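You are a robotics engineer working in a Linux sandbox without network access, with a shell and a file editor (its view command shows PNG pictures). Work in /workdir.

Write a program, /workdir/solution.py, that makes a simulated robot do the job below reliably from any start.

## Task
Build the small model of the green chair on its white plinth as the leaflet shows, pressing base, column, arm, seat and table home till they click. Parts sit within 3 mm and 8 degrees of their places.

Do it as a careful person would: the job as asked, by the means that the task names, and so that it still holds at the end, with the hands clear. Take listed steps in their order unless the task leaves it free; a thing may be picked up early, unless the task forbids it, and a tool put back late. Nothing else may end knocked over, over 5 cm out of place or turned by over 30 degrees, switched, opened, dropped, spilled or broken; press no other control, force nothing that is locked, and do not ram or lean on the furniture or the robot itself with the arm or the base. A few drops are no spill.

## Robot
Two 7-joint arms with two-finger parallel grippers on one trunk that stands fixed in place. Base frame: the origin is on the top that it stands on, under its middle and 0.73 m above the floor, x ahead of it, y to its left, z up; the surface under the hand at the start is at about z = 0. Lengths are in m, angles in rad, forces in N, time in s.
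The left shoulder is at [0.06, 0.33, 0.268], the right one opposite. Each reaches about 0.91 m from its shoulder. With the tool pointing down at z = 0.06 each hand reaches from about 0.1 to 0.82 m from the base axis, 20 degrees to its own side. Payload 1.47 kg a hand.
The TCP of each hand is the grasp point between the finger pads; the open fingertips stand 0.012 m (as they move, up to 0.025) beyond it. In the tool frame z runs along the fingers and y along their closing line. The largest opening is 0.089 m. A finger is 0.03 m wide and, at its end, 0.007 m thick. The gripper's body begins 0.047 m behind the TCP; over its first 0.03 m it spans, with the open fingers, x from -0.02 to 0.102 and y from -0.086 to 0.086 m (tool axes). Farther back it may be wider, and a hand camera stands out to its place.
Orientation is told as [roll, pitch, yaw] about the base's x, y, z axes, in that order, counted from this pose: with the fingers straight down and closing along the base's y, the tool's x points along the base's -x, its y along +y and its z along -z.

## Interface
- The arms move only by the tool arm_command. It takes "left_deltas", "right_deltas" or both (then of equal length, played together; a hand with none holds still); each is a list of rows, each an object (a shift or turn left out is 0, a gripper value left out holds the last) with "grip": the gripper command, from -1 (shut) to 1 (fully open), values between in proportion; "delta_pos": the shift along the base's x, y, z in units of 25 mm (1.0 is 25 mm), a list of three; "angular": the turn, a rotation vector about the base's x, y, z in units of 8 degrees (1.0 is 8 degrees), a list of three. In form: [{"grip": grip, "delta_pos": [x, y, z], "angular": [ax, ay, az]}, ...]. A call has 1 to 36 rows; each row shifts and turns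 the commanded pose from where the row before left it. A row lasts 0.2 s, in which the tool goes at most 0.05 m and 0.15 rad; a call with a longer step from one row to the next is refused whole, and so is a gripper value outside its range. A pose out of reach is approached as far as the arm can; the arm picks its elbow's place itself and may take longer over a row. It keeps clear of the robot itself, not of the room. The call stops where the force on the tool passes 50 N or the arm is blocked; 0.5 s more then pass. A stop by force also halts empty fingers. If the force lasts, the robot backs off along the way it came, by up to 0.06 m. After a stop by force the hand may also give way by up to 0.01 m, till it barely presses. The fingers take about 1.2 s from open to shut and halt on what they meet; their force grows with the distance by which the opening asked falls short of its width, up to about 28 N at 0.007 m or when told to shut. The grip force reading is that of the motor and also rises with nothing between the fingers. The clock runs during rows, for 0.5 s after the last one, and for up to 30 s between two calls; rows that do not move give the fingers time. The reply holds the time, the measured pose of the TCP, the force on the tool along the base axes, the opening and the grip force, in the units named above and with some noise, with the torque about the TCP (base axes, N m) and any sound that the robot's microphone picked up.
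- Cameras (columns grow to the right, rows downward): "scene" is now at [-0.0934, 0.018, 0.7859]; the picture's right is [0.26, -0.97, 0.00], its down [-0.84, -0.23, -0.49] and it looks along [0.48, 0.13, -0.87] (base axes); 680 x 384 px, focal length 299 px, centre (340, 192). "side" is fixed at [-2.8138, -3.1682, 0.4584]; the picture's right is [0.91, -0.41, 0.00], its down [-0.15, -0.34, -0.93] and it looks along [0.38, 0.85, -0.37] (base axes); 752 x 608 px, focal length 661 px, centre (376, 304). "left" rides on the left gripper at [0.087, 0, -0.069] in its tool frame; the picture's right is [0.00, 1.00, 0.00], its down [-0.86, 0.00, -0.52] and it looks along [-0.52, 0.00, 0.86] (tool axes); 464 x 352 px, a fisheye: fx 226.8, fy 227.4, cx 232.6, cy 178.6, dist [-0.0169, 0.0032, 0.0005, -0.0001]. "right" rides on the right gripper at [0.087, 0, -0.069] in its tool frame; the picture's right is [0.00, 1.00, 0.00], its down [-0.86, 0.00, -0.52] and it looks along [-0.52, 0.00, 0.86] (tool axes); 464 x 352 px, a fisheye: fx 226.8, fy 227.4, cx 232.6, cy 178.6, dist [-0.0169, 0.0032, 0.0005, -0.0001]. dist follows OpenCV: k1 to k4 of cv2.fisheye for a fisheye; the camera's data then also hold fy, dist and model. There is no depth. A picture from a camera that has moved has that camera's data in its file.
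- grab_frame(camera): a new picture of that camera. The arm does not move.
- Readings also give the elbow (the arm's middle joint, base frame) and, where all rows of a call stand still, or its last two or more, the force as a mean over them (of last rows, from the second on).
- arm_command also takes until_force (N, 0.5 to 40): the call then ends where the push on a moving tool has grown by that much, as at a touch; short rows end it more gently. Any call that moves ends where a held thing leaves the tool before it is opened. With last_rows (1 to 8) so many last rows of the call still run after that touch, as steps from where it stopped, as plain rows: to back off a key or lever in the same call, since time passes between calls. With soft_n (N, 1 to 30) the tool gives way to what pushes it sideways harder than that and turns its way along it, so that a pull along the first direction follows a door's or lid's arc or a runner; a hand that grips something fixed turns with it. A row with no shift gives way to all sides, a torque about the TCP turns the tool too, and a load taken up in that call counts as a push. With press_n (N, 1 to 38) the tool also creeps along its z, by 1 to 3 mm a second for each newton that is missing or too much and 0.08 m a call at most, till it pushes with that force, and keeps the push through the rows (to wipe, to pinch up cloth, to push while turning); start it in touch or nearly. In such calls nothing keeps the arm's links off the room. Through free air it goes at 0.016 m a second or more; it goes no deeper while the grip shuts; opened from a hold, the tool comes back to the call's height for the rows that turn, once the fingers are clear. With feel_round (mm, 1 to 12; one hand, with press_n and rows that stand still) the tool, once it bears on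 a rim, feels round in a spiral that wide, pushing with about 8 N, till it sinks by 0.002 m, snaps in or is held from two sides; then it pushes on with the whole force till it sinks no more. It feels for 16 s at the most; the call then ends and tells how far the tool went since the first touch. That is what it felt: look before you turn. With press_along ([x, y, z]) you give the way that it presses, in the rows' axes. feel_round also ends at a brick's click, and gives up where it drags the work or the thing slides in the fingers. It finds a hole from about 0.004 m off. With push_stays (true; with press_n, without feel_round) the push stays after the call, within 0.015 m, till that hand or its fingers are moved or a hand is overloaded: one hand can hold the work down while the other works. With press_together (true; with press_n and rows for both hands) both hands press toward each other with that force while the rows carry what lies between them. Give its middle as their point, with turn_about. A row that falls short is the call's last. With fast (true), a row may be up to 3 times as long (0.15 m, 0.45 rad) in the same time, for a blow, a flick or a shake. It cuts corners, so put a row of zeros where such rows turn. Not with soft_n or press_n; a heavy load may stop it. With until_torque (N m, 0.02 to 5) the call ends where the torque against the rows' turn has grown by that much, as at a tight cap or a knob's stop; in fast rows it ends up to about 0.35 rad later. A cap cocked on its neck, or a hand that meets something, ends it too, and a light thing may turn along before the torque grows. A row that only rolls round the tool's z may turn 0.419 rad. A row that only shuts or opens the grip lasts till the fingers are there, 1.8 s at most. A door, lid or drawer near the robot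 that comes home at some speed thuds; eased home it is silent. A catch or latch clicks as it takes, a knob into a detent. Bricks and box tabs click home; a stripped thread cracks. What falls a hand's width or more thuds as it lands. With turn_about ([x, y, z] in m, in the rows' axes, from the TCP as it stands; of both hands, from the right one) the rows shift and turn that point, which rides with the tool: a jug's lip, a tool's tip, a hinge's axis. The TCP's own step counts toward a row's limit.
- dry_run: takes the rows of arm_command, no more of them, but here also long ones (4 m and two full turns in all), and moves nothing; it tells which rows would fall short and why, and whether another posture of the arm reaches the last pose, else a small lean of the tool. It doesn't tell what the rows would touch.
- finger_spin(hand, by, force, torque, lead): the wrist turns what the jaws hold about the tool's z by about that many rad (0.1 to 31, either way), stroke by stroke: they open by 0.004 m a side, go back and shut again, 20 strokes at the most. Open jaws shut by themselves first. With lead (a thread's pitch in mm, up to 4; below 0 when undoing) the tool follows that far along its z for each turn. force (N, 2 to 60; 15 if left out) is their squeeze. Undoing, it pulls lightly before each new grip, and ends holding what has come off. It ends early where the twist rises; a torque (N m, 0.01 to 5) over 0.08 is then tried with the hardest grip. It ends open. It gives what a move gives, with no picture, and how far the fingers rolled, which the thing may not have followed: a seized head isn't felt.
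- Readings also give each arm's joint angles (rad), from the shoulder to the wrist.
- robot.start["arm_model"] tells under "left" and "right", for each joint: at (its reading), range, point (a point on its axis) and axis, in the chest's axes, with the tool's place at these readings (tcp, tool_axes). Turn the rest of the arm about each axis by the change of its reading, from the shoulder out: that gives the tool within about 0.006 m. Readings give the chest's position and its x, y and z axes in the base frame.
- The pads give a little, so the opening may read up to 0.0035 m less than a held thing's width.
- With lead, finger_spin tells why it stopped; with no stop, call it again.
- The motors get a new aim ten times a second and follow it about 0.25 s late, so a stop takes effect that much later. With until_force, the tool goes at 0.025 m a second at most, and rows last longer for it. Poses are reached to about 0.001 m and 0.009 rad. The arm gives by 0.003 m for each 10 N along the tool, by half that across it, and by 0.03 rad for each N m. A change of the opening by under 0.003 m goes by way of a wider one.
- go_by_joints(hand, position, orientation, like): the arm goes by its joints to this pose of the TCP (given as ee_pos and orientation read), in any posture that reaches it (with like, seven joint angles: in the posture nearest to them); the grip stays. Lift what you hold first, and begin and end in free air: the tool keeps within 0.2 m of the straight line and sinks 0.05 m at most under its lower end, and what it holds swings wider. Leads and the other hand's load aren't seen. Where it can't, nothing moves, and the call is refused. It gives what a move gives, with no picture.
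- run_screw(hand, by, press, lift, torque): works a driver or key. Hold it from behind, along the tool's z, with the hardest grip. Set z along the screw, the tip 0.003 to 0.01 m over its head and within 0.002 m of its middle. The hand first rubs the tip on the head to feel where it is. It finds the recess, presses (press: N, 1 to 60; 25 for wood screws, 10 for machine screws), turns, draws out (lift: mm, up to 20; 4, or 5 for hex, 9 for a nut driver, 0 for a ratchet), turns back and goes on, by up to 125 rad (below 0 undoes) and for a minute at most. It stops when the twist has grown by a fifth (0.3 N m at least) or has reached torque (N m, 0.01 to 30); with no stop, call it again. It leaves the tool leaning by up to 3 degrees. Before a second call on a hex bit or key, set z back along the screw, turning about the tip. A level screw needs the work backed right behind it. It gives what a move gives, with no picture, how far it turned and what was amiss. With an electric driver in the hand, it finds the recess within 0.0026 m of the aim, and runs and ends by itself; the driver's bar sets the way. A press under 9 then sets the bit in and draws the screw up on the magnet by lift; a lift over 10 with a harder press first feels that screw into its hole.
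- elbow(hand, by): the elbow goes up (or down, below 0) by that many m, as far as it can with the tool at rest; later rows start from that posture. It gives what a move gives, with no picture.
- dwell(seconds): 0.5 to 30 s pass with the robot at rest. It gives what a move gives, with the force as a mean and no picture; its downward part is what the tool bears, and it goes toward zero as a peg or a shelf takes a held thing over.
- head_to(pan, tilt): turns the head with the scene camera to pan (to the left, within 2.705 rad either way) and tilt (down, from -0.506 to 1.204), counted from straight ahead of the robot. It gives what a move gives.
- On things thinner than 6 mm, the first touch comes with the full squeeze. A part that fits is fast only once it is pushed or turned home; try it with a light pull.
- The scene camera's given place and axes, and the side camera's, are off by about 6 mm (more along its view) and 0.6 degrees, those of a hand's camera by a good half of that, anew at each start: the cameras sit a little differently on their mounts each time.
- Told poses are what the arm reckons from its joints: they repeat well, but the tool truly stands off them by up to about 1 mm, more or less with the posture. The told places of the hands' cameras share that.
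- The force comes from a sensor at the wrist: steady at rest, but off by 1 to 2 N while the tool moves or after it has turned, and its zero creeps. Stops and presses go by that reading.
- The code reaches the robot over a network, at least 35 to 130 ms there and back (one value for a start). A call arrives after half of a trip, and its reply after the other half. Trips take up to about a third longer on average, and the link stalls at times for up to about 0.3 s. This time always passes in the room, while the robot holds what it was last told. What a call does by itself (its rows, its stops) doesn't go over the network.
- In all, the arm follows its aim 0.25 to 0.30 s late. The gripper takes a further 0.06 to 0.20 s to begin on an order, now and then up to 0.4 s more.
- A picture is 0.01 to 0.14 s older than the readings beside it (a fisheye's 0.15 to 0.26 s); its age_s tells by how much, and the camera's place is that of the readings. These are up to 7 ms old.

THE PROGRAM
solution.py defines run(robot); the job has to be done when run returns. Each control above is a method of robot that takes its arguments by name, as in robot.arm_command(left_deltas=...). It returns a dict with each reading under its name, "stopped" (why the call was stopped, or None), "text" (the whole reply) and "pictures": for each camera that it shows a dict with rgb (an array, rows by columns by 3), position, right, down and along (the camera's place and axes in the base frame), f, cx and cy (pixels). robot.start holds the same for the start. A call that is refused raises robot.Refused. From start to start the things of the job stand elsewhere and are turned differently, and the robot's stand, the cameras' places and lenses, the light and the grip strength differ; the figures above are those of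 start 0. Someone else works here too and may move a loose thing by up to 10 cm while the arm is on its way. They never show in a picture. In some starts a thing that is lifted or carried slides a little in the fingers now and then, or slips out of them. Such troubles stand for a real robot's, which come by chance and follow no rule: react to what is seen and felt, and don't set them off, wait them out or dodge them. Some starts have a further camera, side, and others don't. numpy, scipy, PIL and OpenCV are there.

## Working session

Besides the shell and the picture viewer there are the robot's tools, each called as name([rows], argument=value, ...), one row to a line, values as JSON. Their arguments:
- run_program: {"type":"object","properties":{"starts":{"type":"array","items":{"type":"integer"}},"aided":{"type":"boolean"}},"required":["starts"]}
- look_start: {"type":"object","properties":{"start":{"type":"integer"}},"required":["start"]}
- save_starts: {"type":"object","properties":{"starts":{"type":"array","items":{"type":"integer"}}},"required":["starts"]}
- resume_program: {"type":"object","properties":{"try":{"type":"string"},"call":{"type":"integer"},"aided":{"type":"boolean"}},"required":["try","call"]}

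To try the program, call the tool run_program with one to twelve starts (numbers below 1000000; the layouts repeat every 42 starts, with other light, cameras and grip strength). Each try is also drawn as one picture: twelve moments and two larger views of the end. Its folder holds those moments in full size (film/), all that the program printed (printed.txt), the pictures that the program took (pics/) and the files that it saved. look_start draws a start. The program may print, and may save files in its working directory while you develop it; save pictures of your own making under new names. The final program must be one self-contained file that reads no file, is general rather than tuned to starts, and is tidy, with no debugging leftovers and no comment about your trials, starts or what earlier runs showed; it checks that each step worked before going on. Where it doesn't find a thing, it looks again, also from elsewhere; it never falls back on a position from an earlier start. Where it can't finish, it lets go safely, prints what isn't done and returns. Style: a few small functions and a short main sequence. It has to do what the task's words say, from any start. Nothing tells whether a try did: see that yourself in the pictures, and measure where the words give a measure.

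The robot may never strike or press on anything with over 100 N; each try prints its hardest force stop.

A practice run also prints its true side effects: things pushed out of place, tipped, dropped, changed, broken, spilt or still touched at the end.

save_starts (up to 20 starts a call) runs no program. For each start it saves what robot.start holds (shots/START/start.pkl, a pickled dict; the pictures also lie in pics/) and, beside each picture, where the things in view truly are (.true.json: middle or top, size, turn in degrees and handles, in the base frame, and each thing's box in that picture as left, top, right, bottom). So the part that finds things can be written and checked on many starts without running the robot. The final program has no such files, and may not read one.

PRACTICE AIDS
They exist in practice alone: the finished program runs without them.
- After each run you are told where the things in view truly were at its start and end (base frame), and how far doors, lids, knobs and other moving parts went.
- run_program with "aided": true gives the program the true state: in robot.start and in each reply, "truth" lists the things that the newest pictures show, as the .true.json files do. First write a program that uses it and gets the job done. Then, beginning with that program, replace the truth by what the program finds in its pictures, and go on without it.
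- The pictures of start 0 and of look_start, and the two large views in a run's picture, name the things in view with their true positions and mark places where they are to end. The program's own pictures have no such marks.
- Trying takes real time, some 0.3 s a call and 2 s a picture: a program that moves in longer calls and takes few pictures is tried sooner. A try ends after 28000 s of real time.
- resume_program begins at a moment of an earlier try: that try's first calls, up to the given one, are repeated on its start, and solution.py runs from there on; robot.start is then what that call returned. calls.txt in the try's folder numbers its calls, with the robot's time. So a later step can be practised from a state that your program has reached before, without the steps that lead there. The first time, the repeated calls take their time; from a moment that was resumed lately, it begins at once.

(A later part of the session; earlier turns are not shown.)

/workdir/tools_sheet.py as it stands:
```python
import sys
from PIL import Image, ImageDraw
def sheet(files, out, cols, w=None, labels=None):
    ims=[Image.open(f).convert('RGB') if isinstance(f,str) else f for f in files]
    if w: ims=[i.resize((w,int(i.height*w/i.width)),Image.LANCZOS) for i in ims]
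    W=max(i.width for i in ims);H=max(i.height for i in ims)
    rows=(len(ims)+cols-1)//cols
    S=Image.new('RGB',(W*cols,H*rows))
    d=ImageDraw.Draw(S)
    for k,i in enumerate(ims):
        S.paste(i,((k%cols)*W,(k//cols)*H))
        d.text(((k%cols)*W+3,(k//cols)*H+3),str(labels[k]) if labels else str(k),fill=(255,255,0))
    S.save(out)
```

run_program(starts=[694607,498254,748236,650063,85515,22813,394960])

```text
start 694607: the program ran to its end; ended at 1477 s after 790 calls; force stops 0; side effects: none; picture: runs/057_start694607/film.png
truly, at the start (base frame, m): model castor middle [0.275, 0.189, 0.011], turned -90.0 degrees; model castor middle [0.161, 0.235, 0.011], turned -17.0 degrees; model castor middle [0.165, -0.003, 0.011], turned -75.0 degrees; model castor middle [0.379, 0.225, 0.011], turned -178.0 degrees; model castor middle [0.429, -0.051, 0.011], turned -51.0 degrees; model tablet middle [0.276, -0.086, 0.03], turned -90.0 degrees; model bottle middle [0.158, -0.164, 0.023], turned -1.0 degrees; model sign middle [0.228, -0.086, 0.027], turned -90.0 degrees; model star base middle [0.435, -0.187, 0.022], turned -178.0 degrees; model column middle [0.328, 0.428, 0.051], turned -87.0 degrees; model swing arm middle [0.134, 0.086, 0.043], turned -3.0 degrees; model seat middle [0.437, 0.353, 0.077], turned -87.0 degrees; model table middle [0.272, -0.215, 0.027], turned -90.0 degrees; leaflet middle [0.635, 0.104, 0.133], turned -90.0 degrees; model parts board middle [0.368, 0.36, 0.014], turned -87.0 degrees; model table rest middle [0.274, -0.168, 0.014], turned -90.0 degrees
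truly, at the end (base frame, m): model tablet middle [0.247, 0.098, 0.219], turned -90.0 degrees; model bottle middle [0.225, 0.16, 0.217], turned -69.0 degrees; model sign middle [0.31, 0.105, 0.031], turned -90.0 degrees; model star base middle [0.411, 0.097, 0.054], turned -162.0 degrees; model swing arm middle [0.37, 0.133, 0.155], turned -90.0 degrees; model seat middle [0.414, 0.104, 0.18], turned -89.0 degrees; model table middle [0.276, 0.111, 0.2], turned -90.0 degrees; lamp post middle [0.434, -0.401, 0.097], turned -90.0 degrees
The model is built.

start 498254: the program ran to its end; ended at 1612 s after 882 calls; force stops 0; side effects: none; picture: runs/057_start498254/film.png
truly, at the start (base frame, m): model castor middle [0.239, 0.148, 0.025], turned 10.0 degrees; model castor middle [0.279, 0.001, 0.023], turned -113.0 degrees; model castor middle [0.196, -0.02, 0.011], turned 1.0 degrees; model castor middle [0.396, 0.225, 0.011], turned 92.0 degrees; model castor middle [0.172, -0.115, 0.011], turned 131.0 degrees; model tablet middle [0.276, -0.086, 0.03], turned -90.0 degrees; model bottle middle [0.189, 0.08, 0.009], turned 179.0 degrees; model sign middle [0.228, -0.086, 0.027], turned -90.0 degrees; model star base middle [0.439, -0.114, 0.022], turned -88.0 degrees; model column middle [0.324, 0.419, 0.051], turned -90.0 degrees; model swing arm middle [0.119, 0.122, 0.043], turned 84.0 degrees; model seat middle [0.459, 0.402, 0.07], turned -172.0 degrees; model table middle [0.272, -0.215, 0.027], turned -90.0 degrees; model parts board middle [0.361, 0.349, 0.014], turned -90.0 degrees; leaflet middle [0.635, 0.104, 0.133], turned -90.0 degrees; model table rest middle [0.274, -0.168, 0.014], turned -90.0 degrees
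truly, at the end (base frame, m): model castor middle [0.344, 0.152, 0.027], turned 161.0 degrees; model tablet middle [0.248, 0.099, 0.219], turned -90.0 degrees; model bottle middle [0.226, 0.16, 0.217], turned -16.0 degrees; model sign middle [0.31, 0.104, 0.031], turned -90.0 degrees; model star base middle [0.403, 0.1, 0.054], turned 126.0 degrees; model swing arm middle [0.37, 0.133, 0.155], turned -90.0 degrees; model seat middle [0.414, 0.104, 0.18], turned -90.0 degrees; model table middle [0.276, 0.112, 0.2], turned -90.0 degrees; lamp post middle [0.434, -0.401, 0.097], turned -90.0 degrees
truly, parts that move: display table bottle holder slides from 0 (shut) to 86 (open) mm: 0 at the start, 0 to 0 on the way, 0 at the end
The model is built.

start 748236: the program ran to its end; ended at 2526 s after 1325 calls; force stops 0; side effects: none; picture: runs/057_start748236/film.png
truly, at the start (base frame, m): model castor middle [0.186, 0.329, 0.011], turned 105.0 degrees; model castor middle [0.196, 0.247, 0.011], turned -112.0 degrees; model castor middle [0.187, 0.369, 0.011], turned 128.0 degrees; model castor middle [0.135, 0.027, 0.011], turned -38.0 degrees; model castor middle [0.168, 0.13, 0.011], turned 134.0 degrees; model tablet middle [0.227, -0.007, 0.03], turned -90.0 degrees; model bottle middle [0.135, 0.177, 0.023], turned -52.0 degrees; model sign middle [0.179, -0.007, 0.027], turned -90.0 degrees; model star base middle [0.408, -0.057, 0.022], turned -73.0 degrees; model column middle [0.328, 0.517, 0.051], turned -93.0 degrees; model swing arm middle [0.235, 0.48, 0.055], turned 156.0 degrees; model seat middle [0.404, 0.368, 0.072], turned 96.0 degrees; model table middle [0.142, -0.159, 0.018], turned -3.0 degrees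; model parts board middle [0.362, 0.445, 0.014], turned -93.0 degrees; leaflet middle [0.635, 0.204, 0.133], turned -90.0 degrees; board marker middle [0.342, -0.239, 0.071], turned -90.0 degrees
truly, at the end (base frame, m): model castor middle [0.345, 0.251, 0.027], turned -151.0 degrees; model tablet middle [0.248, 0.199, 0.219], turned -90.0 degrees; model bottle middle [0.226, 0.261, 0.217], turned 164.0 degrees; model sign middle [0.31, 0.204, 0.031], turned -90.0 degrees; model star base middle [0.411, 0.211, 0.054], turned -18.0 degrees; model swing arm middle [0.37, 0.233, 0.155], turned -90.0 degrees; model seat middle [0.414, 0.204, 0.18], turned -91.0 degrees; model table middle [0.276, 0.212, 0.2], turned -90.0 degrees; lamp post middle [0.434, -0.301, 0.097], turned -90.0 degrees
truly, parts that move: display table bottle holder slides from 0 (shut) to 86 (open) mm: 0 at the start, 0 to 0 on the way, 0 at the end
Trying again, as the castor does not go into its place.
The star base has clicked, but it is not seen in its place.
Trying again, as there is no way to the bottle.
Trying again, as no hand can grasp the bottle.
The model is built.

start 650063: the program ran to its end; ended at 1673 s after 985 calls; force stops 0; side effects: none; picture: runs/057_start650063/film.png
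truly, at the start (base frame, m): model castor middle [0.136, -0.094, 0.011], turned -97.0 degrees; model castor middle [0.277, 0.477, 0.011], turned -87.0 degrees; model castor middle [0.173, -0.032, 0.011], turned -38.0 degrees; model castor middle [0.203, 0.03, 0.011], turned -25.0 degrees; model castor middle [0.143, 0.179, 0.011], turned 150.0 degrees; model tablet middle [0.276, -0.086, 0.03], turned -90.0 degrees; model bottle middle [0.145, 0.006, 0.023], turned -30.0 degrees; model sign middle [0.228, -0.086, 0.027], turned -90.0 degrees; model star base middle [0.438, -0.15, 0.022], turned -89.0 degrees; model column middle [0.324, 0.419, 0.051], turned -90.0 degrees; model swing arm middle [0.197, 0.228, 0.014], turned -164.0 degrees; model seat middle [0.429, 0.339, 0.077], turned -90.0 degrees; model table middle [0.272, -0.215, 0.027], turned -90.0 degrees; model parts board middle [0.361, 0.349, 0.014], turned -90.0 degrees; leaflet middle [0.635, 0.104, 0.133], turned -90.0 degrees; model table rest middle [0.274, -0.168, 0.014], turned -90.0 degrees
truly, at the end (base frame, m): model castor middle [0.489, 0.104, 0.027], turned -37.0 degrees; model castor middle [0.277, 0.477, 0.011], turned -87.0 degrees; model castor middle [0.434, 0.181, 0.027], turned 11.0 degrees; model tablet middle [0.276, -0.086, 0.03], turned -90.0 degrees; model bottle middle [0.145, 0.006, 0.023], turned -30.0 degrees; model sign middle [0.31, 0.104, 0.031], turned -90.0 degrees; model star base middle [0.438, -0.15, 0.022], turned -89.0 degrees; model column middle [0.28, 0.36, 0.051], turned -5.0 degrees; model swing arm middle [0.197, 0.228, 0.014], turned -164.0 degrees; model seat middle [0.429, 0.339, 0.077], turned -90.0 degrees; model table middle [0.272, -0.215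, 0.027], turned -90.0 degrees; lamp post middle [0.434, -0.401, 0.097], turned -90.0 degrees
truly, parts that move: display table bottle holder slides from 0 (shut) to 86 (open) mm: 0 at the start, 0 to 0 on the way, 0 at the end
Trying again, as the castor had to be searched for.
Trying again, as no hand can grasp the castor.
Trying again, as no hand can grasp the castor.
Trying again, as no hand can grasp the castor.
Trying again, as the castor had to be searched for.
Trying again, as no hand can grasp the castor.
Trying again, as no hand can grasp the castor.
Trying again, as no hand can grasp the castor.
Trying again, as the castor had to be searched for.
Trying again, as no hand can grasp the castor.
Trying again, as the fingers did not close on the column as they should.
Trying again, as no hand can grasp the castor.
Trying again, as the castor had to be searched for.
Trying again, as no hand can grasp the castor.
Trying again, as the column has moved.
Trying again, as no hand can grasp the castor.
Stopped, as the castor had to be searched for. Not built in: castor, star base, column, swing arm, seat, table, tablet, bottle

start 85515: the program ran to its end; ended at 2065 s after 1179 calls; force stops 0; side effects: none; picture: runs/057_start85515/film.png
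truly, at the start (base frame, m): model castor middle [0.205, 0.299, 0.011], turned -172.0 degrees; model castor middle [0.162, 0.233, 0.011], turned -28.0 degrees; model castor middle [0.221, 0.084, 0.011], turned -30.0 degrees; model castor middle [0.153, 0.17, 0.011], turned 165.0 degrees; model castor middle [0.287, 0.223, 0.011], turned -30.0 degrees; model tablet middle [0.276, 0.014, 0.03], turned -90.0 degrees; model bottle middle [0.206, 0.15, 0.023], turned 164.0 degrees; model sign middle [0.228, 0.014, 0.027], turned -90.0 degrees; model star base middle [0.439, -0.017, 0.022], turned -94.0 degrees; model column middle [0.303, 0.506, 0.051], turned -91.0 degrees; model swing arm middle [0.162, 0.444, 0.043], turned 62.0 degrees; model seat middle [0.352, 0.391, 0.07], turned 99.0 degrees; model table middle [0.272, -0.115, 0.027], turned -90.0 degrees; leaflet middle [0.635, 0.204, 0.133], turned -90.0 degrees; model parts board middle [0.339, 0.435, 0.014], turned -91.0 degrees; model table rest middle [0.274, -0.068, 0.014], turned -90.0 degrees
truly, at the end (base frame, m): model castor middle [0.344, 0.251, 0.027], turned -174.0 degrees; model castor middle [0.434, 0.28, 0.027], turned -3.0 degrees; model tablet middle [0.247, 0.2, 0.219], turned -90.0 degrees; model bottle middle [0.226, 0.261, 0.217], turned 167.0 degrees; model sign middle [0.31, 0.204, 0.031], turned -90.0 degrees; model star base middle [0.417, 0.204, 0.054], turned -90.0 degrees; model swing arm middle [0.37, 0.233, 0.155], turned -90.0 degrees; model seat middle [0.414, 0.204, 0.18], turned -91.0 degrees; model table middle [0.276, 0.212, 0.2], turned -90.0 degrees; lamp post middle [0.434, -0.301, 0.097], turned -90.0 degrees
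truly, parts that move: display table bottle holder slides from 0 (shut) to 86 (open) mm: 0 at the start, 0 to 0 on the way, 0 at the end
Trying again, as the castor slipped out of the fingers.
Trying again, as the castor had to be searched for.
Trying again, as the castor does not go into its place.
The model is built.

start 22813: the program ran to its end; ended at 1518 s after 842 calls; force stops 0; side effects: none; picture: runs/057_start22813/film.png
truly, at the start (base frame, m): model castor middle [0.195, 0.176, 0.011], turned -162.0 degrees; model castor middle [0.149, 0.136, 0.011], turned -76.0 degrees; model castor middle [0.276, 0.126, 0.011], turned -51.0 degrees; model castor middle [0.225, 0.027, 0.025], turned -138.0 degrees; model castor middle [0.365, -0.021, 0.011], turned 177.0 degrees; model tablet middle [0.276, -0.086, 0.03], turned -90.0 degrees; model bottle middle [0.192, -0.106, 0.023], turned -14.0 degrees; model sign middle [0.228, -0.086, 0.027], turned -90.0 degrees; model star base middle [0.439, -0.178, 0.022], turned -88.0 degrees; model column middle [0.306, 0.42, 0.051], turned -92.0 degrees; model swing arm middle [0.223, 0.4, 0.055], turned -36.0 degrees; model seat middle [0.409, 0.337, 0.077], turned -92.0 degrees; model table middle [0.272, -0.215, 0.027], turned -90.0 degrees; leaflet middle [0.633, 0.027, 0.133], turned -90.0 degrees; model parts board middle [0.341, 0.349, 0.014], turned -92.0 degrees; model table rest middle [0.274, -0.168, 0.014], turned -90.0 degrees
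truly, at the end (base frame, m): model castor middle [0.434, 0.028, 0.027], turned -101.0 degrees; model tablet middle [0.249, 0.097, 0.219], turned -90.0 degrees; model bottle middle [0.227, 0.16, 0.217], turned 104.0 degrees; model sign middle [0.31, 0.104, 0.031], turned -90.0 degrees; model star base middle [0.403, 0.1, 0.054], turned 126.0 degrees; model column middle [0.409, 0.104, 0.089], turned 90.0 degrees; model swing arm middle [0.37, 0.133, 0.155], turned -90.0 degrees; model seat middle [0.414, 0.104, 0.18], turned -90.0 degrees; model table middle [0.277, 0.111, 0.2], turned -89.0 degrees; lamp post middle [0.434, -0.401, 0.097], turned -90.0 degrees
truly, parts that move: display table bottle holder slides from 0 (shut) to 86 (open) mm: 0 at the start, 0 to 0 on the way, 0 at the end
Trying again, as the fingers did not close on the swing arm as they should.
The model is built.

start 394960: the program ran to its end; ended at 3033 s after 1786 calls; force stops 1, the hardest at 54 N; side effects: none; picture: runs/057_start394960/film.png
truly, at the start (base frame, m): model castor middle [0.2, 0.171, 0.011], turned 172.0 degrees; model castor middle [0.194, 0.106, 0.011], turned 148.0 degrees; model castor middle [0.149, 0.108, 0.011], turned 144.0 degrees; model castor middle [0.189, 0.031, 0.011], turned -159.0 degrees; model castor middle [0.253, 0.145, 0.023], turned 46.0 degrees; model tablet middle [0.287, 0.024, 0.03], turned -90.0 degrees; model bottle middle [0.154, 0.251, 0.023], turned 171.0 degrees; model sign middle [0.239, 0.024, 0.027], turned -90.0 degrees; model star base middle [0.442, -0.031, 0.022], turned -90.0 degrees; model column middle [0.26, 0.516, 0.051], turned -93.0 degrees; model swing arm middle [0.229, 0.367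, 0.055], turned 103.0 degrees; model seat middle [0.475, 0.479, 0.06], turned -83.0 degrees; model table middle [0.199, -0.14, 0.017], turned -16.0 degrees; model table rest middle [0.285, -0.059, 0.014], turned -90.0 degrees; leaflet middle [0.635, 0.204, 0.133], turned -90.0 degrees; castor strip middle [0.239, 0.204, 0.007], turned -90.0 degrees
truly, at the end (base frame, m): model castor middle [0.489, 0.204, 0.027], turned -176.0 degrees; model castor middle [0.433, 0.28, 0.027], turned 34.0 degrees; model castor middle [0.344, 0.251, 0.027], turned 105.0 degrees; model tablet middle [0.248, 0.207, 0.182], turned -90.0 degrees; model bottle middle [0.154, 0.251, 0.023], turned 171.0 degrees; model sign middle [0.309, 0.204, 0.031], turned -90.0 degrees; model star base middle [0.403, 0.209, 0.054], turned 54.0 degrees; model column middle [0.409, 0.204, 0.089], turned 0.0 degrees; model swing arm middle [0.363, 0.236, 0.145], turned -90.0 degrees; model seat middle [0.417, 0.208, 0.183], turned -89.0 degrees; model table middle [0.263, 0.218, 0.173], turned -90.0 degrees; lamp post middle [0.434, -0.301, 0.097], turned -90.0 degrees
truly, parts that move: display table bottle holder slides from 0 (shut) to 86 (open) mm: 0 at the start, 0 to 0 on the way, 0 at the end
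Trying again, as something is in the way to the swing arm.
Trying again, as something is in the way to the table.
Trying again, as an arm met something on its way.
Trying again, as the tablet does not stay in its place.
Trying again, as no hand can grasp the tablet.
Trying again, as the tablet had to be searched for.
Trying again, as the tablet had to be searched for.
Trying again, as the tablet had to be searched for.
Trying again, as the tablet had to be searched for.
Trying again, as the tablet had to be searched for.
Trying again, as the tablet had to be searched for.
Trying again, as the tablet had to be searched for.
Trying again, as the tablet had to be searched for.
Trying again, as the tablet had to be searched for.
Trying again, as the tablet had to be searched for.
Trying again, as the tablet had to be searched for.
Trying again, as no hand can grasp the tablet.
Stopped, as the tablet had to be searched for. Not built in: tablet, bottle
```

View /workdir/runs/057_start650063/film.png

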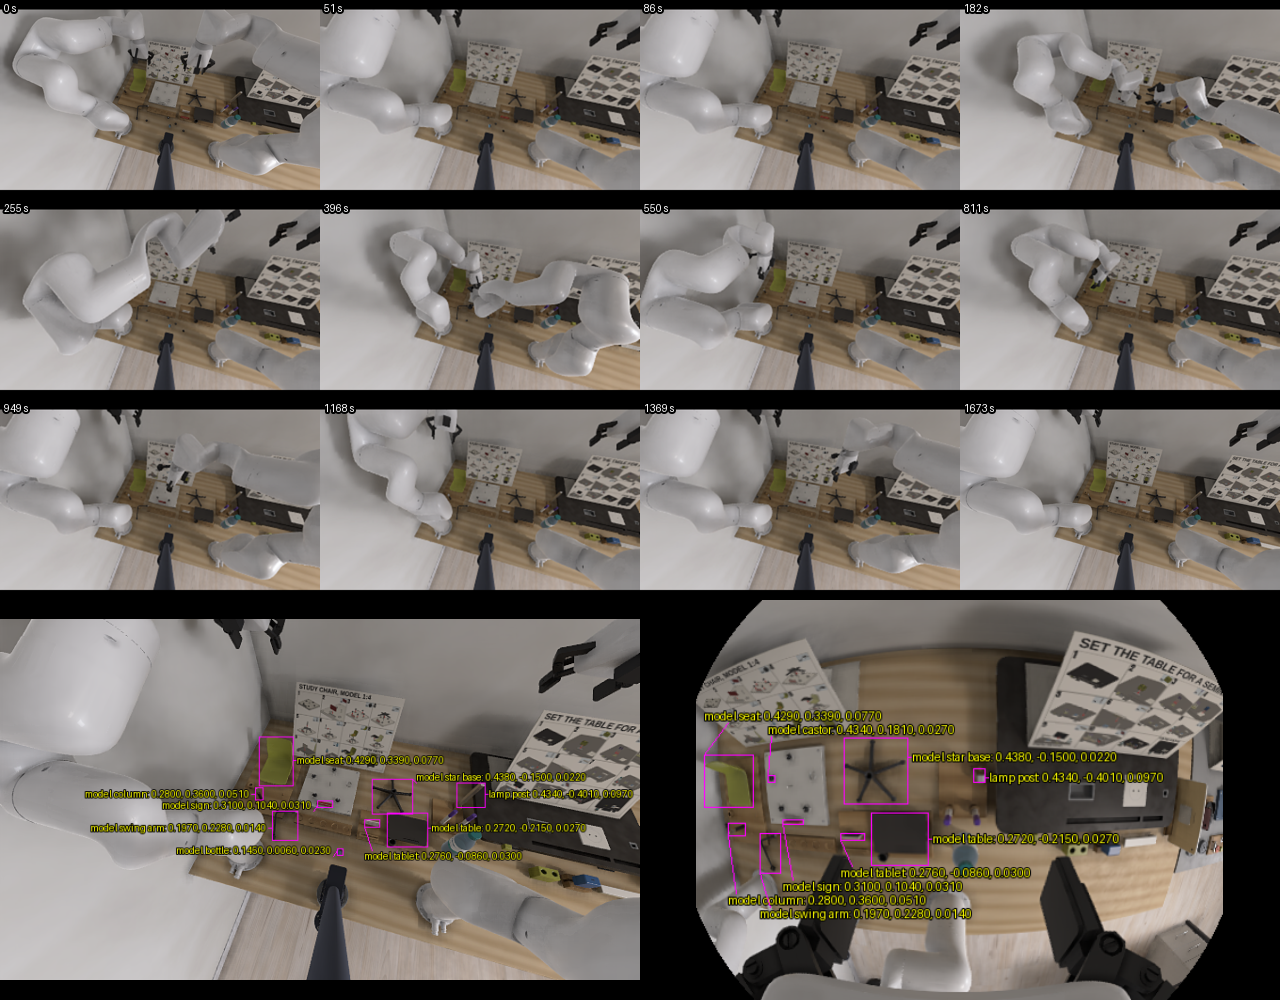

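View /workdir/runs/057_start394960/film.png

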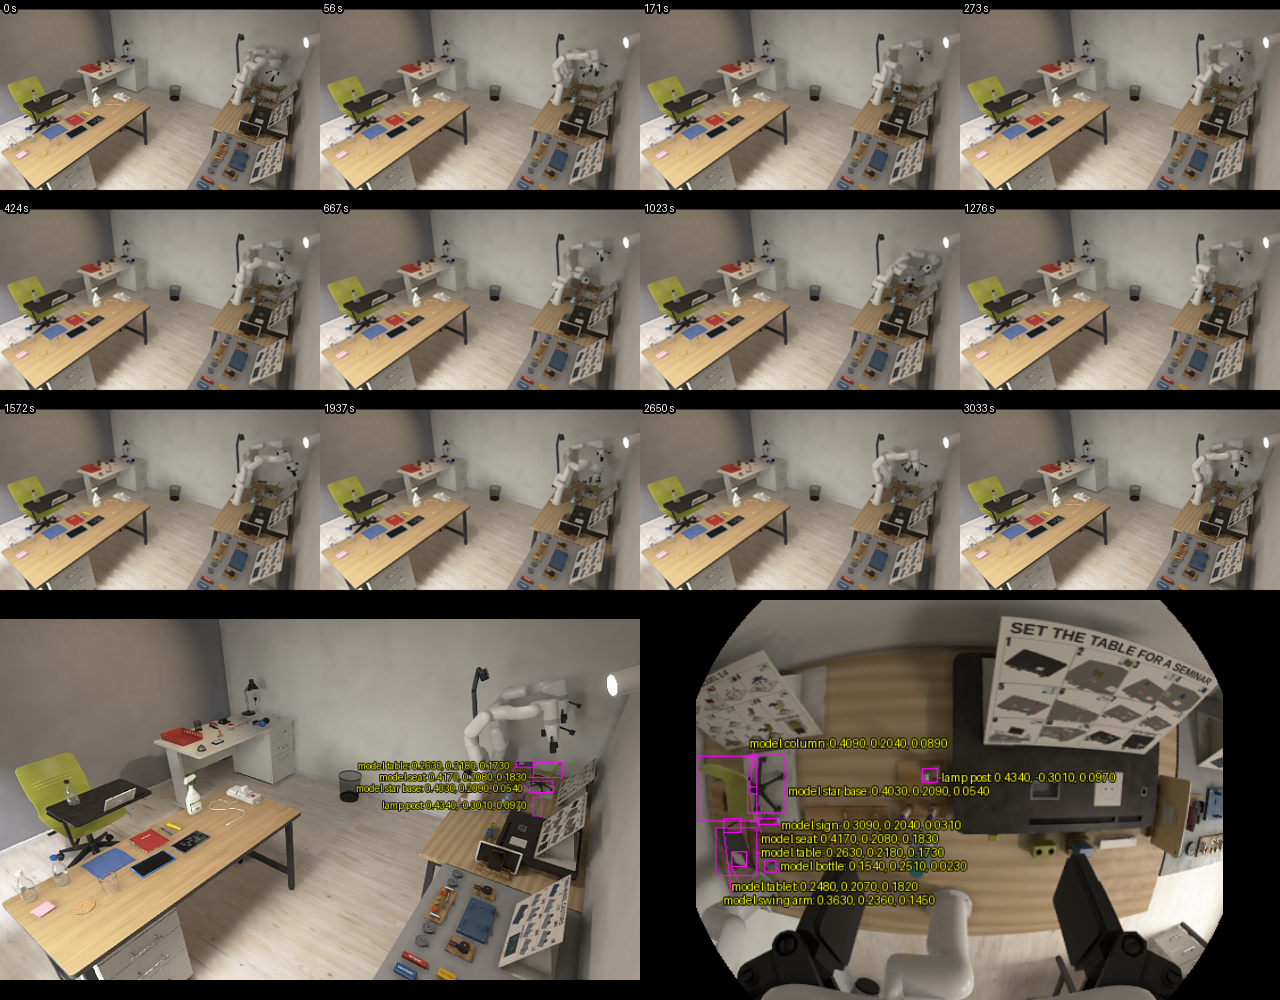

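```bash
cd /workdir && cp -r src tmp/src_057 && wc -l src/* && cat pv.py && ls runs/057_start394960/ && ls runs/057_start394960/pics | wc -l && grep -n -i "stop\|force" runs/057_start394960/calls.txt | grep -v until_force | head -20; head -c 1200 runs/057_start394960/calls.txt
```

```text
   109 src/a_geom.py
   127 src/b_shape.py
   206 src/c_view.py
   220 src/d_arm.py
   244 src/e_parts.py
   268 src/f_find.py
   155 src/g_robot.py
   152 src/h_plan.py
   140 src/i_look.py
   274 src/j_job.py
  1895 total
# usage: python pv.py RUN idx...  (index into the run's hand pictures) -> tmp/a.png
import sys,glob,numpy as np
from PIL import Image
from tools_sheet import sheet
F=sorted([f for f in glob.glob(f'runs/{sys.argv[1]}/pics/*.png') if f.endswith(('left.png','right.png'))],key=lambda f:(int(f.split('/')[-1].split('_')[0]),f))
ims=[]
for i in sys.argv[2:]:
    im=np.array(Image.open(F[int(i)]).convert('RGB')).astype(float); print(i,F[int(i)].split('/')[-1],end='; ')
    ims.append(Image.fromarray((255*(im/np.percentile(im,99.5)).clip(0,1)**.8).astype(np.uint8)[::-1,::-1]))
sheet(ims,'tmp/a.png',3); print(len(F))
calls.txt
film
film.png
pics
printed.txt
solution.py
882
1 3.5 s go_by_joints
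2 4.5 s go_by_joints
3 8.2 s go_by_joints
4 9.3 s dwell
5 9.4 s grab_frame
6 10.6 s dwell
7 10.7 s grab_frame
8 15.7 s go_by_joints
9 16.8 s dwell
10 16.9 s grab_frame
11 19.2 s go_by_joints
12 20.4 s dwell
13 20.5 s grab_frame
14 23.1 s go_by_joints
15 24.2 s dwell
16 24.3 s grab_frame
17 26.9 s go_by_joints
18 28.0 s dwell
19 28.1 s grab_frame
20 30.5 s go_by_joints
21 31.6 s dwell
22 31.7 s grab_frame
23 34.6 s go_by_joints
24 35.7 s dwell
25 35.8 s grab_frame
26 38.6 s go_by_joints
27 39.7 s dwell
28 39.8 s grab_frame
29 41.2 s go_by_joints
30 42.3 s dwell
31 42.4 s grab_frame
32 44.4 s go_by_joints
33 45.5 s dwell
34 45.6 s grab_frame
35 47.4 s go_by_joints
36 48.5 s dwell
37 48.6 s grab_frame
38 52.0 s go_by_joints
39 56.0 s go_by_joints
40 57.1 s dwell
41 57.2 s grab_frame
42 59.3 s go_by_joints
43 60.4 s dwell
44 60.5 s grab_frame
45 63.5 s go_by_joints
46 64.6 s dwell
47 64.7 s grab_frame
48 66.5 s go_by_joints
49 67.6 s dwell
50 67.7 s grab_frame
51 69.5 s go_by_joints
52 70.6 s dwell
53 70.7 s grab_frame
54 72.6 s go_by_joints
55 73.7 s dwell
56 73.8 s grab_frame
57 75.2 s go_by_joints
58 76.3 s dwell
59 76.6 s grab_frame
60 78.7 s go_by_joints
61 79
```

```bash
cd /workdir && cat src/g_robot.py src/h_plan.py src/i_look.py
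```

```text
# ---------------------------------------------------------------- the robot

class Rig:
    """The robot, with its newest readings and with what it knows of the room."""

    def __init__(self, robot):
        self.robot, self.reading, self.clicks = robot, robot.start, 0
        chest = np.array(robot.start["chest position"])
        self.arms = {hand: Arm(robot.start["arm_model"][hand], chest) for hand in HANDS}
        self.cameras = {hand: Camera(robot.start["pictures"][hand]) for hand in HANDS}
        self.aim = {hand: self.pose(hand) for hand in HANDS}
        self.things, self.built, self.loads, self.parked = [], {}, {}, {}
        self.walls, self.model, self.moved, self.bumps = None, None, "right", 0
        self.leeway = 0  # how far beyond each wall the part at hand is seen, so that the wall must stand farther out

    def call(self, control, **arguments):
        self.reading = getattr(self.robot, control)(**arguments)
        heard = str(self.reading.get("heard"))
        self.clicks += heard.count("snap") - heard.count("pop")
        for hand, (part, grasp) in list(self.loads.items()):
            part.pose = self.pose(hand) @ inv(grasp)
            if self.opening(hand) < 1.5 * MM:
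                del self.loads[hand]
                part.pose, part.sure = shift(-Z * part.points()[:, 2].min()) @ part.pose, 0
                raise Failed(f"the {part.name} slipped out of the fingers")
        return self.reading["stopped"]

    def pose(self, hand):
        pose = shift(self.reading[hand + "_ee_pos"])
        pose[:3, :3] = Rotation.from_euler("xyz", self.reading[hand + "_orientation"]).as_matrix() * [-1, 1, -1]
        return pose

    def joints(self, hand):
        return np.array(self.reading[hand + "_joint angles"])

    def opening(self, hand):
        return self.reading[hand + "_grip_width"]

    def force(self, hand):
        return np.array(self.reading[hand + "_contact_force"])

    def others(self, *without):
        return [thing for thing in self.things if thing not in without and thing.pose is not None]

    def surroundings(self, hand, without=(), other_parked=False):
        """What is in a hand's way."""
        other, arm = OTHER[hand], self.arms[OTHER[hand]]
        joints = self.parked[other] if other_parked and other in self.parked else self.joints(other)
        things = self.others(*without, *self.loads.get(hand, [])[:1])
        things.append(Thing("hand", gripper(self.opening(other)), None, arm.pose(joints)))
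        walls = self.walls + np.outer(self.leeway, (0, 0, 0, 1))
        return Surroundings(self.arms[hand], walls, things, np.r_[MAST, arm.spheres(joints)])

    def load_points(self, hand):
        if hand not in self.loads:
            return np.zeros((0, 3))
        thing, grasp = self.loads[hand]
        return apply(inv(grasp), thinned(thing.shape.points, 8 * MM))

    def travel(self, hand, poses, like=None):
        """Go through free air to the first of some poses to which there is a way; tells whether there was one."""
        room, opening = self.surroundings(hand), self.opening(hand)
        goals = (goal for pose in poses for goal in itertools.islice(
            room.postures(pose, opening, self.joints(hand), True) if like is None else room.like(pose, opening, like), 1))
        for goal in itertools.islice(goals, 5):
            for _ in range(3):
                route = room.route(self.joints(hand), goal, opening, self.load_points(hand))
                if route is None:
                    log("no route", hand, self.joints(hand), goal)
                    break
                if all(self.swing(hand, joints) for joints in route) or self.stands(hand, goal, from_link=2):
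                    return True
                room.spheres = room.spheres + [0, 0, 0, 0.01]
        return False

    def swing(self, hand, goal):
        """One straight stretch in joint space, halved if it is long or bows out. Where that is refused, rows go part of it."""
        start, self.moved = self.joints(hand), hand
        places = self.arms[hand].pose(np.linspace(start, goal, 9))[:, :3, 3]
        bow = norm(places - np.linspace(places[0], places[-1], 9)).max()
        if bow > 0.12 or places[:, 2].min() < places[[0, -1], 2].min() - 0.03 or hand in self.loads and norm(goal - start) > 1.2:
            return self.swing(hand, (start + goal) / 2) and self.swing(hand, goal)
        for share in np.linspace(0, 1, int(norm(goal - start) / 0.4) + 2)[1:]:
            if self.take_posture(hand, goal):
                break
            if self.slide(hand, self.arms[hand].pose(start + (goal - start) * share)):
                return False
        if self.reading["stopped"] and "left the tool" not in self.reading["stopped"]:
            self.bumps += 1
            self.walls[:2, 3] -= 0.015
            self.take_posture(hand, start)
            raise Failed("an arm met something on its way")
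        return self.stands(hand, goal)

    def stands(self, hand, joints, from_link=0):
        """Whether an arm's links are about where a posture has them."""
        arm = self.arms[hand]
        return abs(arm.spheres(joints) - arm.spheres(self.joints(hand)))[arm.link >= from_link].max() < 0.03

    def take_posture(self, hand, joints):
        pose = self.arms[hand].pose(joints)
        orientation = Rotation.from_matrix(pose[:3, :3] * [-1, 1, -1]).as_euler("xyz")
        try:
            self.move(hand, pose, "go_by_joints", {"hand": hand, "position": pose[:3, 3].tolist(),
                                                   "orientation": orientation.tolist(), "like": joints.tolist()})
        except self.robot.Refused:
            log("refused", hand, self.joints(hand), joints, str(__import__("sys").exc_info()[1])[-120:])
            return False
        return True

    def move(self, hand, pose, control, arguments):
        try:
            self.call(control, **arguments)
        finally:
            self.aim[hand] = self.pose(hand) if self.reading["stopped"] or distance(self.pose(hand), pose) > 3 * MM else pose

    def slide(self, hand, pose, step=0.015, **limits):
        """Go to a pose in a straight line; tells whether something stopped the hand."""
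        way, swing = (pose - self.aim[hand])[:3, 3], rotvec(pose @ inv(self.aim[hand]))
        count = int(np.clip(np.ceil(max(norm(way) / step, norm(swing) / 0.1)), 1, 36))
        row = {"delta_pos": (way / count / 0.025).tolist(), "angular": (swing / count / (8 * DEG)).tolist()}
        self.move(hand, pose, "arm_command", {hand + "_deltas": [row] * count, **limits})
        return self.aim[hand] is not pose

    def nudge(self, hand, way, step=0.015, **limits):
        return self.slide(hand, shift(way) @ self.aim[hand], step, **limits)

    def grip(self, hand, opening, rest=0):
        self.call("arm_command", **{hand + "_deltas": [{"grip": float(np.clip(opening / WIDE * 2 - 1, -1, 1))}] + [{}] * rest})
        return self.opening(hand)

    def view(self, hand, picture):
        view, other = View(picture, self.cameras[hand]), OTHER[hand]
        own = self.arms[hand].spheres(self.joints(hand))[self.arms[hand].link < 5]
        view.mask_robot([(gripper(self.opening(h)), self.pose(h)) for h in HANDS],
                        np.r_[MAST, own, self.arms[other].spheres(self.joints(other))])
        return view

    def picture(self, hand):
        """A view from a hand at rest, which also tells where exactly the hand has come to stand."""
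        self.call("dwell", seconds=0.5)
        view = self.view(hand, self.robot.grab_frame(camera=hand)["pictures"][hand])
        self.aim[hand] = shift((view.told @ inv(CAMERA) - self.pose(hand))[:3, 3] / 2) @ self.pose(hand)
        return view

    def park(self, *hands):
        """Hold hands open and high in front of their shoulders, with their cameras looking down."""
        for hand in sorted(hands, key=lambda hand: hand != self.moved) * 2:
            pose = pointing_down(self.arms[hand].points[0] + (0.36, -0.03, 0.26), np.pi, 20 * DEG)
            if abs(self.pose(hand) - pose).max() < 0.02 or self.travel(hand, [pose], self.parked.get(hand)):
                self.parked.setdefault(hand, self.joints(hand))
                if self.opening(hand) < 0.08 and hand not in self.loads:
                    self.grip(hand, WIDE)


# ---------------------------------------------------------------- choosing hand and grasp

# The part's pose, the tool's pose, the arm's posture, how far the fingers open, and by how much the part is left to drop there.
Station = collections.namedtuple("Station", "cost part tool joints opening drop")
Move = collections.namedtuple("Move", "cost hand grasp take leave")


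class Site:
    """The ways in which the hands can take a part at one place, in any of some equal poses, or, given `drops`, leave it."""

    def __init__(self, rooms, part, poses, drops=None, costs=0):
        self.rooms, self.part, self.poses, self.drops = rooms, part, poses, drops or (0,)
        self.holds = np.array([grasp.pose if drops else grasp.first for grasp in part.grasps])
        self.station, tools = functools.cache(self.best_station), poses @ self.holds[:, None]
        self.costs, corners = costs + 2 * (1 + tools[..., 2, 2]), gripper(0).corners
        corners = np.insert(corners[ConvexHull(corners).vertices], 3, 1, axis=1)
        bases = np.concatenate([room.arm.body[:4] for room in rooms.values()])
        ranges = gripper(0.02).tree.query(apply(inv(tools), bases[:, :3]), distance_upper_bound=0.1)[0] - bases[:, 3]
        self.costs += 8 * ramp(ranges.min(-1), SELF_GAP, 0.016)
        for miss in part.misses:
            unlike = norm(np.cross(tools[..., :3, 1:3], miss[:3, 1:3], axis=-2).swapaxes(-1, -2)) @ (3, 1)
            self.costs += 1.5 * np.exp(-unlike - norm((tools - miss)[..., :3, 3]) / 0.02)
        shorter = [[fingertip(0) - fingertip(grasp.width)] for grasp in part.grasps]
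        for plane in [(0, 0, 1, self.drops[-1]), *rooms["left"].walls]:
            self.costs[(plane @ tools @ corners.T).min(-1) + shorter < 0] = np.inf

    def best_station(self, hand, index):
        room, grasp, options = self.rooms[hand], self.part.grasps[index], []
        for cost, pose in zip(self.costs[index], self.poses):
            for drop, tight in itertools.product(self.drops * bool(np.isfinite(cost)), (0, SPARE / 2)):
                tool, opening = above(pose, drop) @ self.holds[index], grasp.width + SPARE - tight
                if all(room.hand_gap(tool, width) > 0.5 * MM and room.tip_gap(tool, width) > 0 for width in (opening, grasp.width)):
                    gaps = room.thing_gaps(above(tool, 0.003), opening)
                    crowding = 0.1 * norm(ramp(gaps, ROOM, 0) ** 2) + ramp(gaps.min(initial=1), 0.004, 0)
                    options.append(Station(cost + 150 * (drop + tight) + crowding, pose, tool, None, opening, drop))
                    break
        stations = (station._replace(cost=station.cost + room.strain(joints, room.arm_gap(joints)), joints=joints)
                    for station in sorted(options, key=cheapness) for joints in working_posture(room, station.tool, station.opening))
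        return min(itertools.islice(stations, 5), key=cheapness, default=None)


def cheapness(option):
    return option.cost


def working_posture(room, tool, opening):
    """A posture for a tool's pose from which it can be both drawn back and lifted, if there is one."""
    ends = behind(tool), above(tool)
    for joints in itertools.islice(room.postures(tool, opening, None), 2):
        if all(room.hand_gap((tool + end) / 2, opening) > 0 and list(room.like(end, opening, joints)) for end in ends):
            return [joints]
    return []


def moves(part, source, goal, firm):
    """Ways to bring a part from one site to another in a single grasp, roughly the best first."""
    costs = np.array([grasp.cost if grasp.firm or not firm else np.inf for grasp in part.grasps])
    least = costs + np.min(source.costs, 1) + np.min(goal.costs, 1)
    for index, hand in itertools.product(np.argsort(least)[:np.isfinite(least).sum()], HANDS):
        if part.allows(index) and (take := source.station(hand, index)) and (leave := goal.station(hand, index)):
            yield Move(costs[index] + take.cost + leave.cost, hand, part.grasps[index], take, leave)


def best_move(part, source, goal, firm, count=8):
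    return min(itertools.islice(moves(part, source, goal, firm), count), key=cheapness, default=None)


def rooms_without(rig, *things):
    return {hand: rig.surroundings(hand, things, other_parked=True) for hand in HANDS}


def effort(rig, part, pose, *without):
    """How hard it would be to take a part in some pose, if certain things were not there."""
    site = Site(rooms_without(rig, part, *without), part, turns(pose, part.looks))
    move = best_move(part, site, site, False, 2)
    return move.cost if move else np.inf


def bench_maps(rig, rooms, part):
    """Cells of the bench, how much room there is for a part at each, and the lowest and highest ground near it."""
    low, high = bench_box(rig, 0)
    cells = lattice((*low[:2] - 0.15, 0), (*high[:2] + 0.15, 0), CELL)[:, :, 0]
    holders = [thing for thing in rig.others() if thing.tone == "oak"]
    others = cKDTree(thinned(np.concatenate([thing.points() * (X + Y) for thing in rig.others(part, *holders)]), CELL))
    space = [others.query(cells)[0].clip(0, 0.07), 2 * rig.model.distance(cells + 0.1 * Z), 0.7 * rooms["left"].wall_gap(cells) - 0.014,
             (cells - low - (0.08, -0.01, -1)).min(-1), *[room.sphere_gap(cells) - 0.04 - part.shape.radius for room in rooms.values()]]
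    ground = sum(BOARD * MM * (thing.distance(cells + Z * z) < 0) for thing in holders for z in (0.006, 0.018))
    return cells, np.min(space, 0), ndimage.minimum_filter(ground, 5), ndimage.maximum_filter(ground, 5)


def free_sites(rig, rooms, part):
    """Sites on level ground where a part could be set down, near and roomy ones first."""
    rests, found = [part.resting(down) for down in (*part.rests, *part.rests, -part.pose[2, :3])], []
    cells, space, lowest, highest = bench_maps(rig, rooms, part)
    for _ in range(120):
        pose = turn(Z * RANDOM.uniform(-np.pi, np.pi)) @ RANDOM.choice(rests)
        points, spots = apply(pose, thinned(part.shape.points, 8 * MM)), RANDOM.choice(np.argwhere(space > 0.008), 1500).T
        under, level = tuple(spots[..., None] + (points[:, :2].T[:, None] / CELL).round().astype(int)), highest[tuple(spots)][:, None]
        even = (highest[under] <= level + np.maximum(points[:, 2] - 0.008, 0)) & ((lowest[under] == level) | (points[:, 2] > 0.012))
        places, margins = cells[tuple(spots)] + Z * level, (space[under] * even * (level <= BOARD * MM)).min(1)
        best = np.argmax((margins > 0.008) * (1 + margins - 0.15 * norm(places - places[0])))
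        if margins[best] > 0.008:
            found.append((0.04 / margins[best] + 2 * norm(places[best] - part.middle()), shift(places[best]) @ pose))
    for cost, pose in sorted(found, key=lambda row: row[0]):
        yield Site(rooms, part, turns(pose, part.looks), (0,) if part.name in CARDS else (0, 2 * MM, 4 * MM), cost)


def passable(rooms, part, move):
    room, load = rooms[move.hand], apply(inv(move.grasp.pose), thinned(part.shape.points, 8 * MM))
    ends = [next(room.like(above(end.tool), end.opening, end.joints)) for end in (move.take, move.leave)]
    return room.route(*ends, move.grasp.width, load) is not None


def plan(rig, part, aside=False, stopovers=True):
    """The next move for a part and whether it ends in the model; else it leads to a site that allows a better grasp."""
    rooms, astray = rooms_without(rig, part), np.arange(part.looks) % (part.looks // part.folds) > 0
    source, options = Site(rooms, part, turns(part.pose, part.looks), costs=1.5 * astray), []
    goal = Site(rooms, part, turns(part.target, part.folds), (0,) if part.clicks else tuple(np.arange(-2 * MM, part.depth / 2, 2 * MM)))
    direct = [] if aside else [move for move in [best_move(part, source, goal, True)] if move and passable(rooms, part, move)]
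    for site in free_sites(rig, rooms, part) if stopovers and not (direct and direct[0].cost < 4) else []:
        if move := best_move(part, source, site, False, 2):
            there = Site(rooms, part, site.poses)
            onward = best_move(part, there if aside else goal, there, True, 2)
            options.append(move._replace(cost=move.cost + (onward.cost + 3 if onward else 40) - 2 * site.poses[0, 2, 2]))
        if sum((5 / max(option.cost, 5)) ** 1.5 + 0.1 * len(direct) for option in options) >= 4:
            break
    move = next((move for move in sorted(options + direct, key=cheapness)[:6] if passable(rooms, part, move)), None)
    return move, any(move is other for other in direct)


def drags(rig, part, easy):
    """Ways to slide a part with the shut fingertips till it is easy to take: hand, tool's pose, posture and motion."""
    def motion(share):
        return shift(spot + share * length * heading) @ turn(Z * share * angle) @ shift(-spot)

    points, rooms = part.points(), rooms_without(rig, part)
    feet = points[points[:, 2] < points[:, 2].min() + 0.015]
    spot = points[np.argmax(points[:, 2] - 2 * norm((points - feet.mean(0))[:, :2]))]
    touches = sorted(pinches(spot / MM, -Z, Y, 0, (0, 15, 30, 45), [0], [0, -15], fan(180, 30)),
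                     key=lambda touch: touch.pose[2, 2] + 0.01 * touch.cost)
    gaps = {other: -0.005 * (other.distance(points).min() < 0.005 and not isinstance(other, Part)) for other in rig.others(part)}
    for length, angle, heading in itertools.product((0.03, 0.05, 0.08, 0.12), (0, 1, -1)[:1 + 2 * (part.looks == 1)],
                                                    turns(np.eye(4), 12)[:, :3, 0]):
        swept = apply(np.array([above(motion(share), 3 * MM) for share in (0.25, 0.5, 0.75, 1)]), points)
        if (rooms["left"].wall_gap(swept).min() > -0.005 and all(other.distance(swept).min() > gap for other, gap in gaps.items())
                and effort(rig, part, motion(0.8) @ part.pose) < easy):
            for touch, (hand, room) in itertools.product(touches, rooms.items()):
                yield from ((hand, touch.pose, joints, motion(1)) for joints in working_posture(room, touch.pose, 0)
                            for halfway in room.like(motion(0.5) @ touch.pose, 0, joints)
                            if list(room.like(motion(1) @ touch.pose, 0, halfway)))


# ---------------------------------------------------------------- looking

SURE = 0.55
LOW, STEEP = (15, 55), (66, 82)  # degrees over the horizon from which things are looked at
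# Up to which height, and in which order, the parts are searched for. Each search disregards what those before it found.
SEARCHES = [(0.154, "seat", "table"), (0.13, "star base"), (0.104, "sign", "tablet", "bottle", "swing arm", "column"),
            (0.068, "castor")]


def in_sight(thing, eye, blinds):
    """The share of a thing that other things do not hide from an eye."""
    rays = apply(thing.pose, probes(thing.shape)[:30]) - eye
    return np.all([other.shape.depth(eye, unit(rays), other.pose) > norm(rays) - 0.004 for other in blinds], 0).mean()


def viewpoints(rig, thing, distance, heights, taken, blinds):
    """Tool poses that show a thing well, from directions unlike those of the views taken so far."""
    middle, azimuth, height = thing.middle(), RANDOM.uniform(0, 2 * np.pi, 70), RANDOM.uniform(*heights, 70) * DEG
    ways = np.column_stack([np.cos(azimuth) * np.cos(height), np.sin(azimuth) * np.cos(height), np.sin(height)])
    eyes, worth = middle + ways * distance * RANDOM.uniform(1, 2, (70, 1)), []
    blinds = [other for other in rig.others(thing) + blinds if other.distance(middle[None]) < distance]
    for eye, way in zip(eyes, ways):
        unlike = min([1] + [norm(np.cross(way, unit(view.eye - middle))) for view in taken])
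        worth.append(ramp(in_sight(thing, eye, blinds), 0.25, 1) ** 2 * unlike * (eye[0] > 0.05) / norm(eye - middle))
    return (looking(eyes[k], middle, roll) for k in np.argsort(worth)[::-1] if worth[k] for roll in (0, 0.6, -0.6))


def look(rig, thing, count, distance=0.0, heights=LOW, taken=()):
    """Add views of a thing from several sides, taken by a hand that holds nothing."""
    views, distance = list(taken), max(distance, 0.11 + 1.4 * thing.shape.radius)
    blinds = [Thing("hand", gripper(rig.opening(hand)), None, rig.pose(hand)) for hand in rig.loads]
    hands = sorted(set(HANDS) - set(rig.loads), key=lambda hand: abs(norm(rig.arms[hand].points[0] - thing.middle()) - 0.55))
    for _ in range(count):
        for hand in hands:
            if rig.travel(hand, viewpoints(rig, thing, distance, heights, views, blinds)):
                views.append(rig.picture(hand))
                break
    return views


def scan(rig, middle):
    """Views of the whole bench, from high above and from all sides."""
    views, phase = [], RANDOM.uniform(180, 220)
    for hand, sides in (("right", (-0.3, -0.1)), ("left", (0.08, 0.26))):
        home = rig.arms[hand].points[0] + (0.3, 0, 0.1)
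        for k in range(10):
            target = middle + (-0.11, sides[k % 2], 0)
            eye = target + turn(Z * (phase + 36 * k) * DEG)[:3, 0] * (0.22, 0.12, 0.28)[k % 3] + 0.36 * Z
            if rig.travel(hand, (looking(eye + (home - eye) * pull, target, roll)
                                 for pull in (0, 0.2, 0.4, 0.6) for roll in (0, 0.6, -0.6))):
                views.append(rig.picture(hand))
        rig.park(hand)
    return views


def bench_box(rig, top):
    return np.array([0.04, rig.things[0].pose[1, 3] - 0.45, -CELL]), np.r_[rig.walls[:2, 3], top]


def survey(rig):
    """Find the walls, the plinth, the fixtures and the parts. Till then the hands stay high and near their start."""
    views = [rig.view(hand, rig.robot.start["pictures"][hand]) for hand in HANDS]
    ceiling, leftmost = [0, 0, 1, -0.18], max(rig.arms["left"].points[0, 1] + 0.15, rig.pose("left")[1, 3] + 0.09)
    rig.walls = np.array([[-1, 0, 0, 0.64], [0, -1, 0, leftmost], ceiling])
    rig.park(*HANDS)
    views += [rig.picture(hand) for hand in HANDS]
    rig.walls[1] = find_walls(views)[1]
    plinth = Thing("plinth", plinth_shape(), "white")
    views += scan(rig, find_fixture(plinth, views, (0.1, -0.5), rig.walls[:2, 3], [])[:3, 3])
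    for camera in rig.cameras.values():
        calibrate(camera, views)
    rig.walls = find_walls(views)
    plinth.pose = find_fixture(plinth, views, (0.1, -0.5), rig.walls[:, 3], [])
    rig.things.append(plinth)
    low, high = bench_box(rig, 0)
    for thing in fixtures():
        thing.pose = find_fixture(thing, views, low, high - 0.03 * X, rig.things)
        log(thing.name, thing.pose)
        rig.things.append(thing)
    rig.things += kit()
    find_parts(rig, views)
    rig.things.append(Thing("unseen", Shape([box((200, 750), (-300, -20), (0, 190))], spacing=15), None, shift(Y * low[1])))
    rig.model = Thing("model", Shape([box((-300, 125), (-125, 140), (0, 240))]), None, plinth.pose)
    if min(part.sure for part in loose_parts(rig)) < 0.45:
        find_parts(rig, scan(rig, plinth.pose[:3, 3]))
    log("plinth", plinth.pose, rig.walls[:, 3])
    plinth.pose = fit(plinth, plinth.pose, look(rig, plinth, 4), rig.others(plinth), (3, 2, 2), LEVEL)
    log("plinth", plinth.pose)


def named(rig, name):
    return next(thing for thing in rig.things if thing.name == name)


def loose_parts(rig):
    return [thing for thing in rig.things if isinstance(thing, Part) and thing not in rig.built.values()]


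def find_parts(rig, views):
    """Find all loose parts anew, the large ones first. One that is not seen elsewhere is taken to be where it was."""
    parts = sorted(loose_parts(rig), key=lambda part: part.name == "castor" and 2 - part.sure)
    for top, *names in SEARCHES:
        low, high = bench_box(rig, top)
        if "sign" in names and not any(thing.name == "clutter" for thing in rig.things):
            rig.things += find_clutter(views, low - 0.12 * Y, high - 0.1, rig.others())
        search = Search(views, low, high, rig.others(*parts), rig.walls)
        while parts and parts[0].name in names:
            part = parts.pop(0)
            pose, sure = search.find(part)
            if part.sure < SURE or search.fitted(part, 0, part.pose, LEVEL)[1] < max(sure - 0.3, 0.25):
                part.pose, part.sure = pose if sure > 0.45 or part.pose is None else part.pose, sure
            if part.sure > 0.3:
                search.exclude(part, 0.005)
                search.known.append(part)


def search_round(rig, part, thing, views, reach):
    middle, reach = thing.middle(), thing.shape.radius + reach
    low, high = np.r_[middle[:2] - reach, -CELL], middle + np.multiply(reach, (1, 1, 1.3))
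    pose, part.sure = Search(views, low, high, rig.others(part), rig.walls).find(part) if len(views) > 1 else (None, 0)
    part.pose = pose if part.sure > 0.3 else part.pose
    return part.sure


def locate(rig, part):
    """Measure from close by how a part lies. If it is not there, look round about, over the whole bench, and behind things."""
    for enough in (SURE, 0.7 * SURE) * (part.pose is not None and part.failures % 4 < 3):
        views = look(rig, part, int(part.name == "castor"), 0, STEEP, look(rig, part, 3))
        if search_round(rig, part, part, views, 0.02) > enough:
            return
        if enough == SURE and part.sure < 0.7 * SURE:
            search_round(rig, part, part, look(rig, part, 5, 0.3, (35, 70)), 0.15)
    part.sure = 0
    find_parts(rig, scan(rig, rig.things[0].pose[:3, 3]))
    for thing in rig.others(part):
        if part.sure < 0.45 and thing.name in ("seat", "table", "star base"):
            search_round(rig, part, thing, look(rig, thing, 7, 0, (20, 70)), 0.03)
    raise Failed(f"the {part.name} had to be searched for")
```

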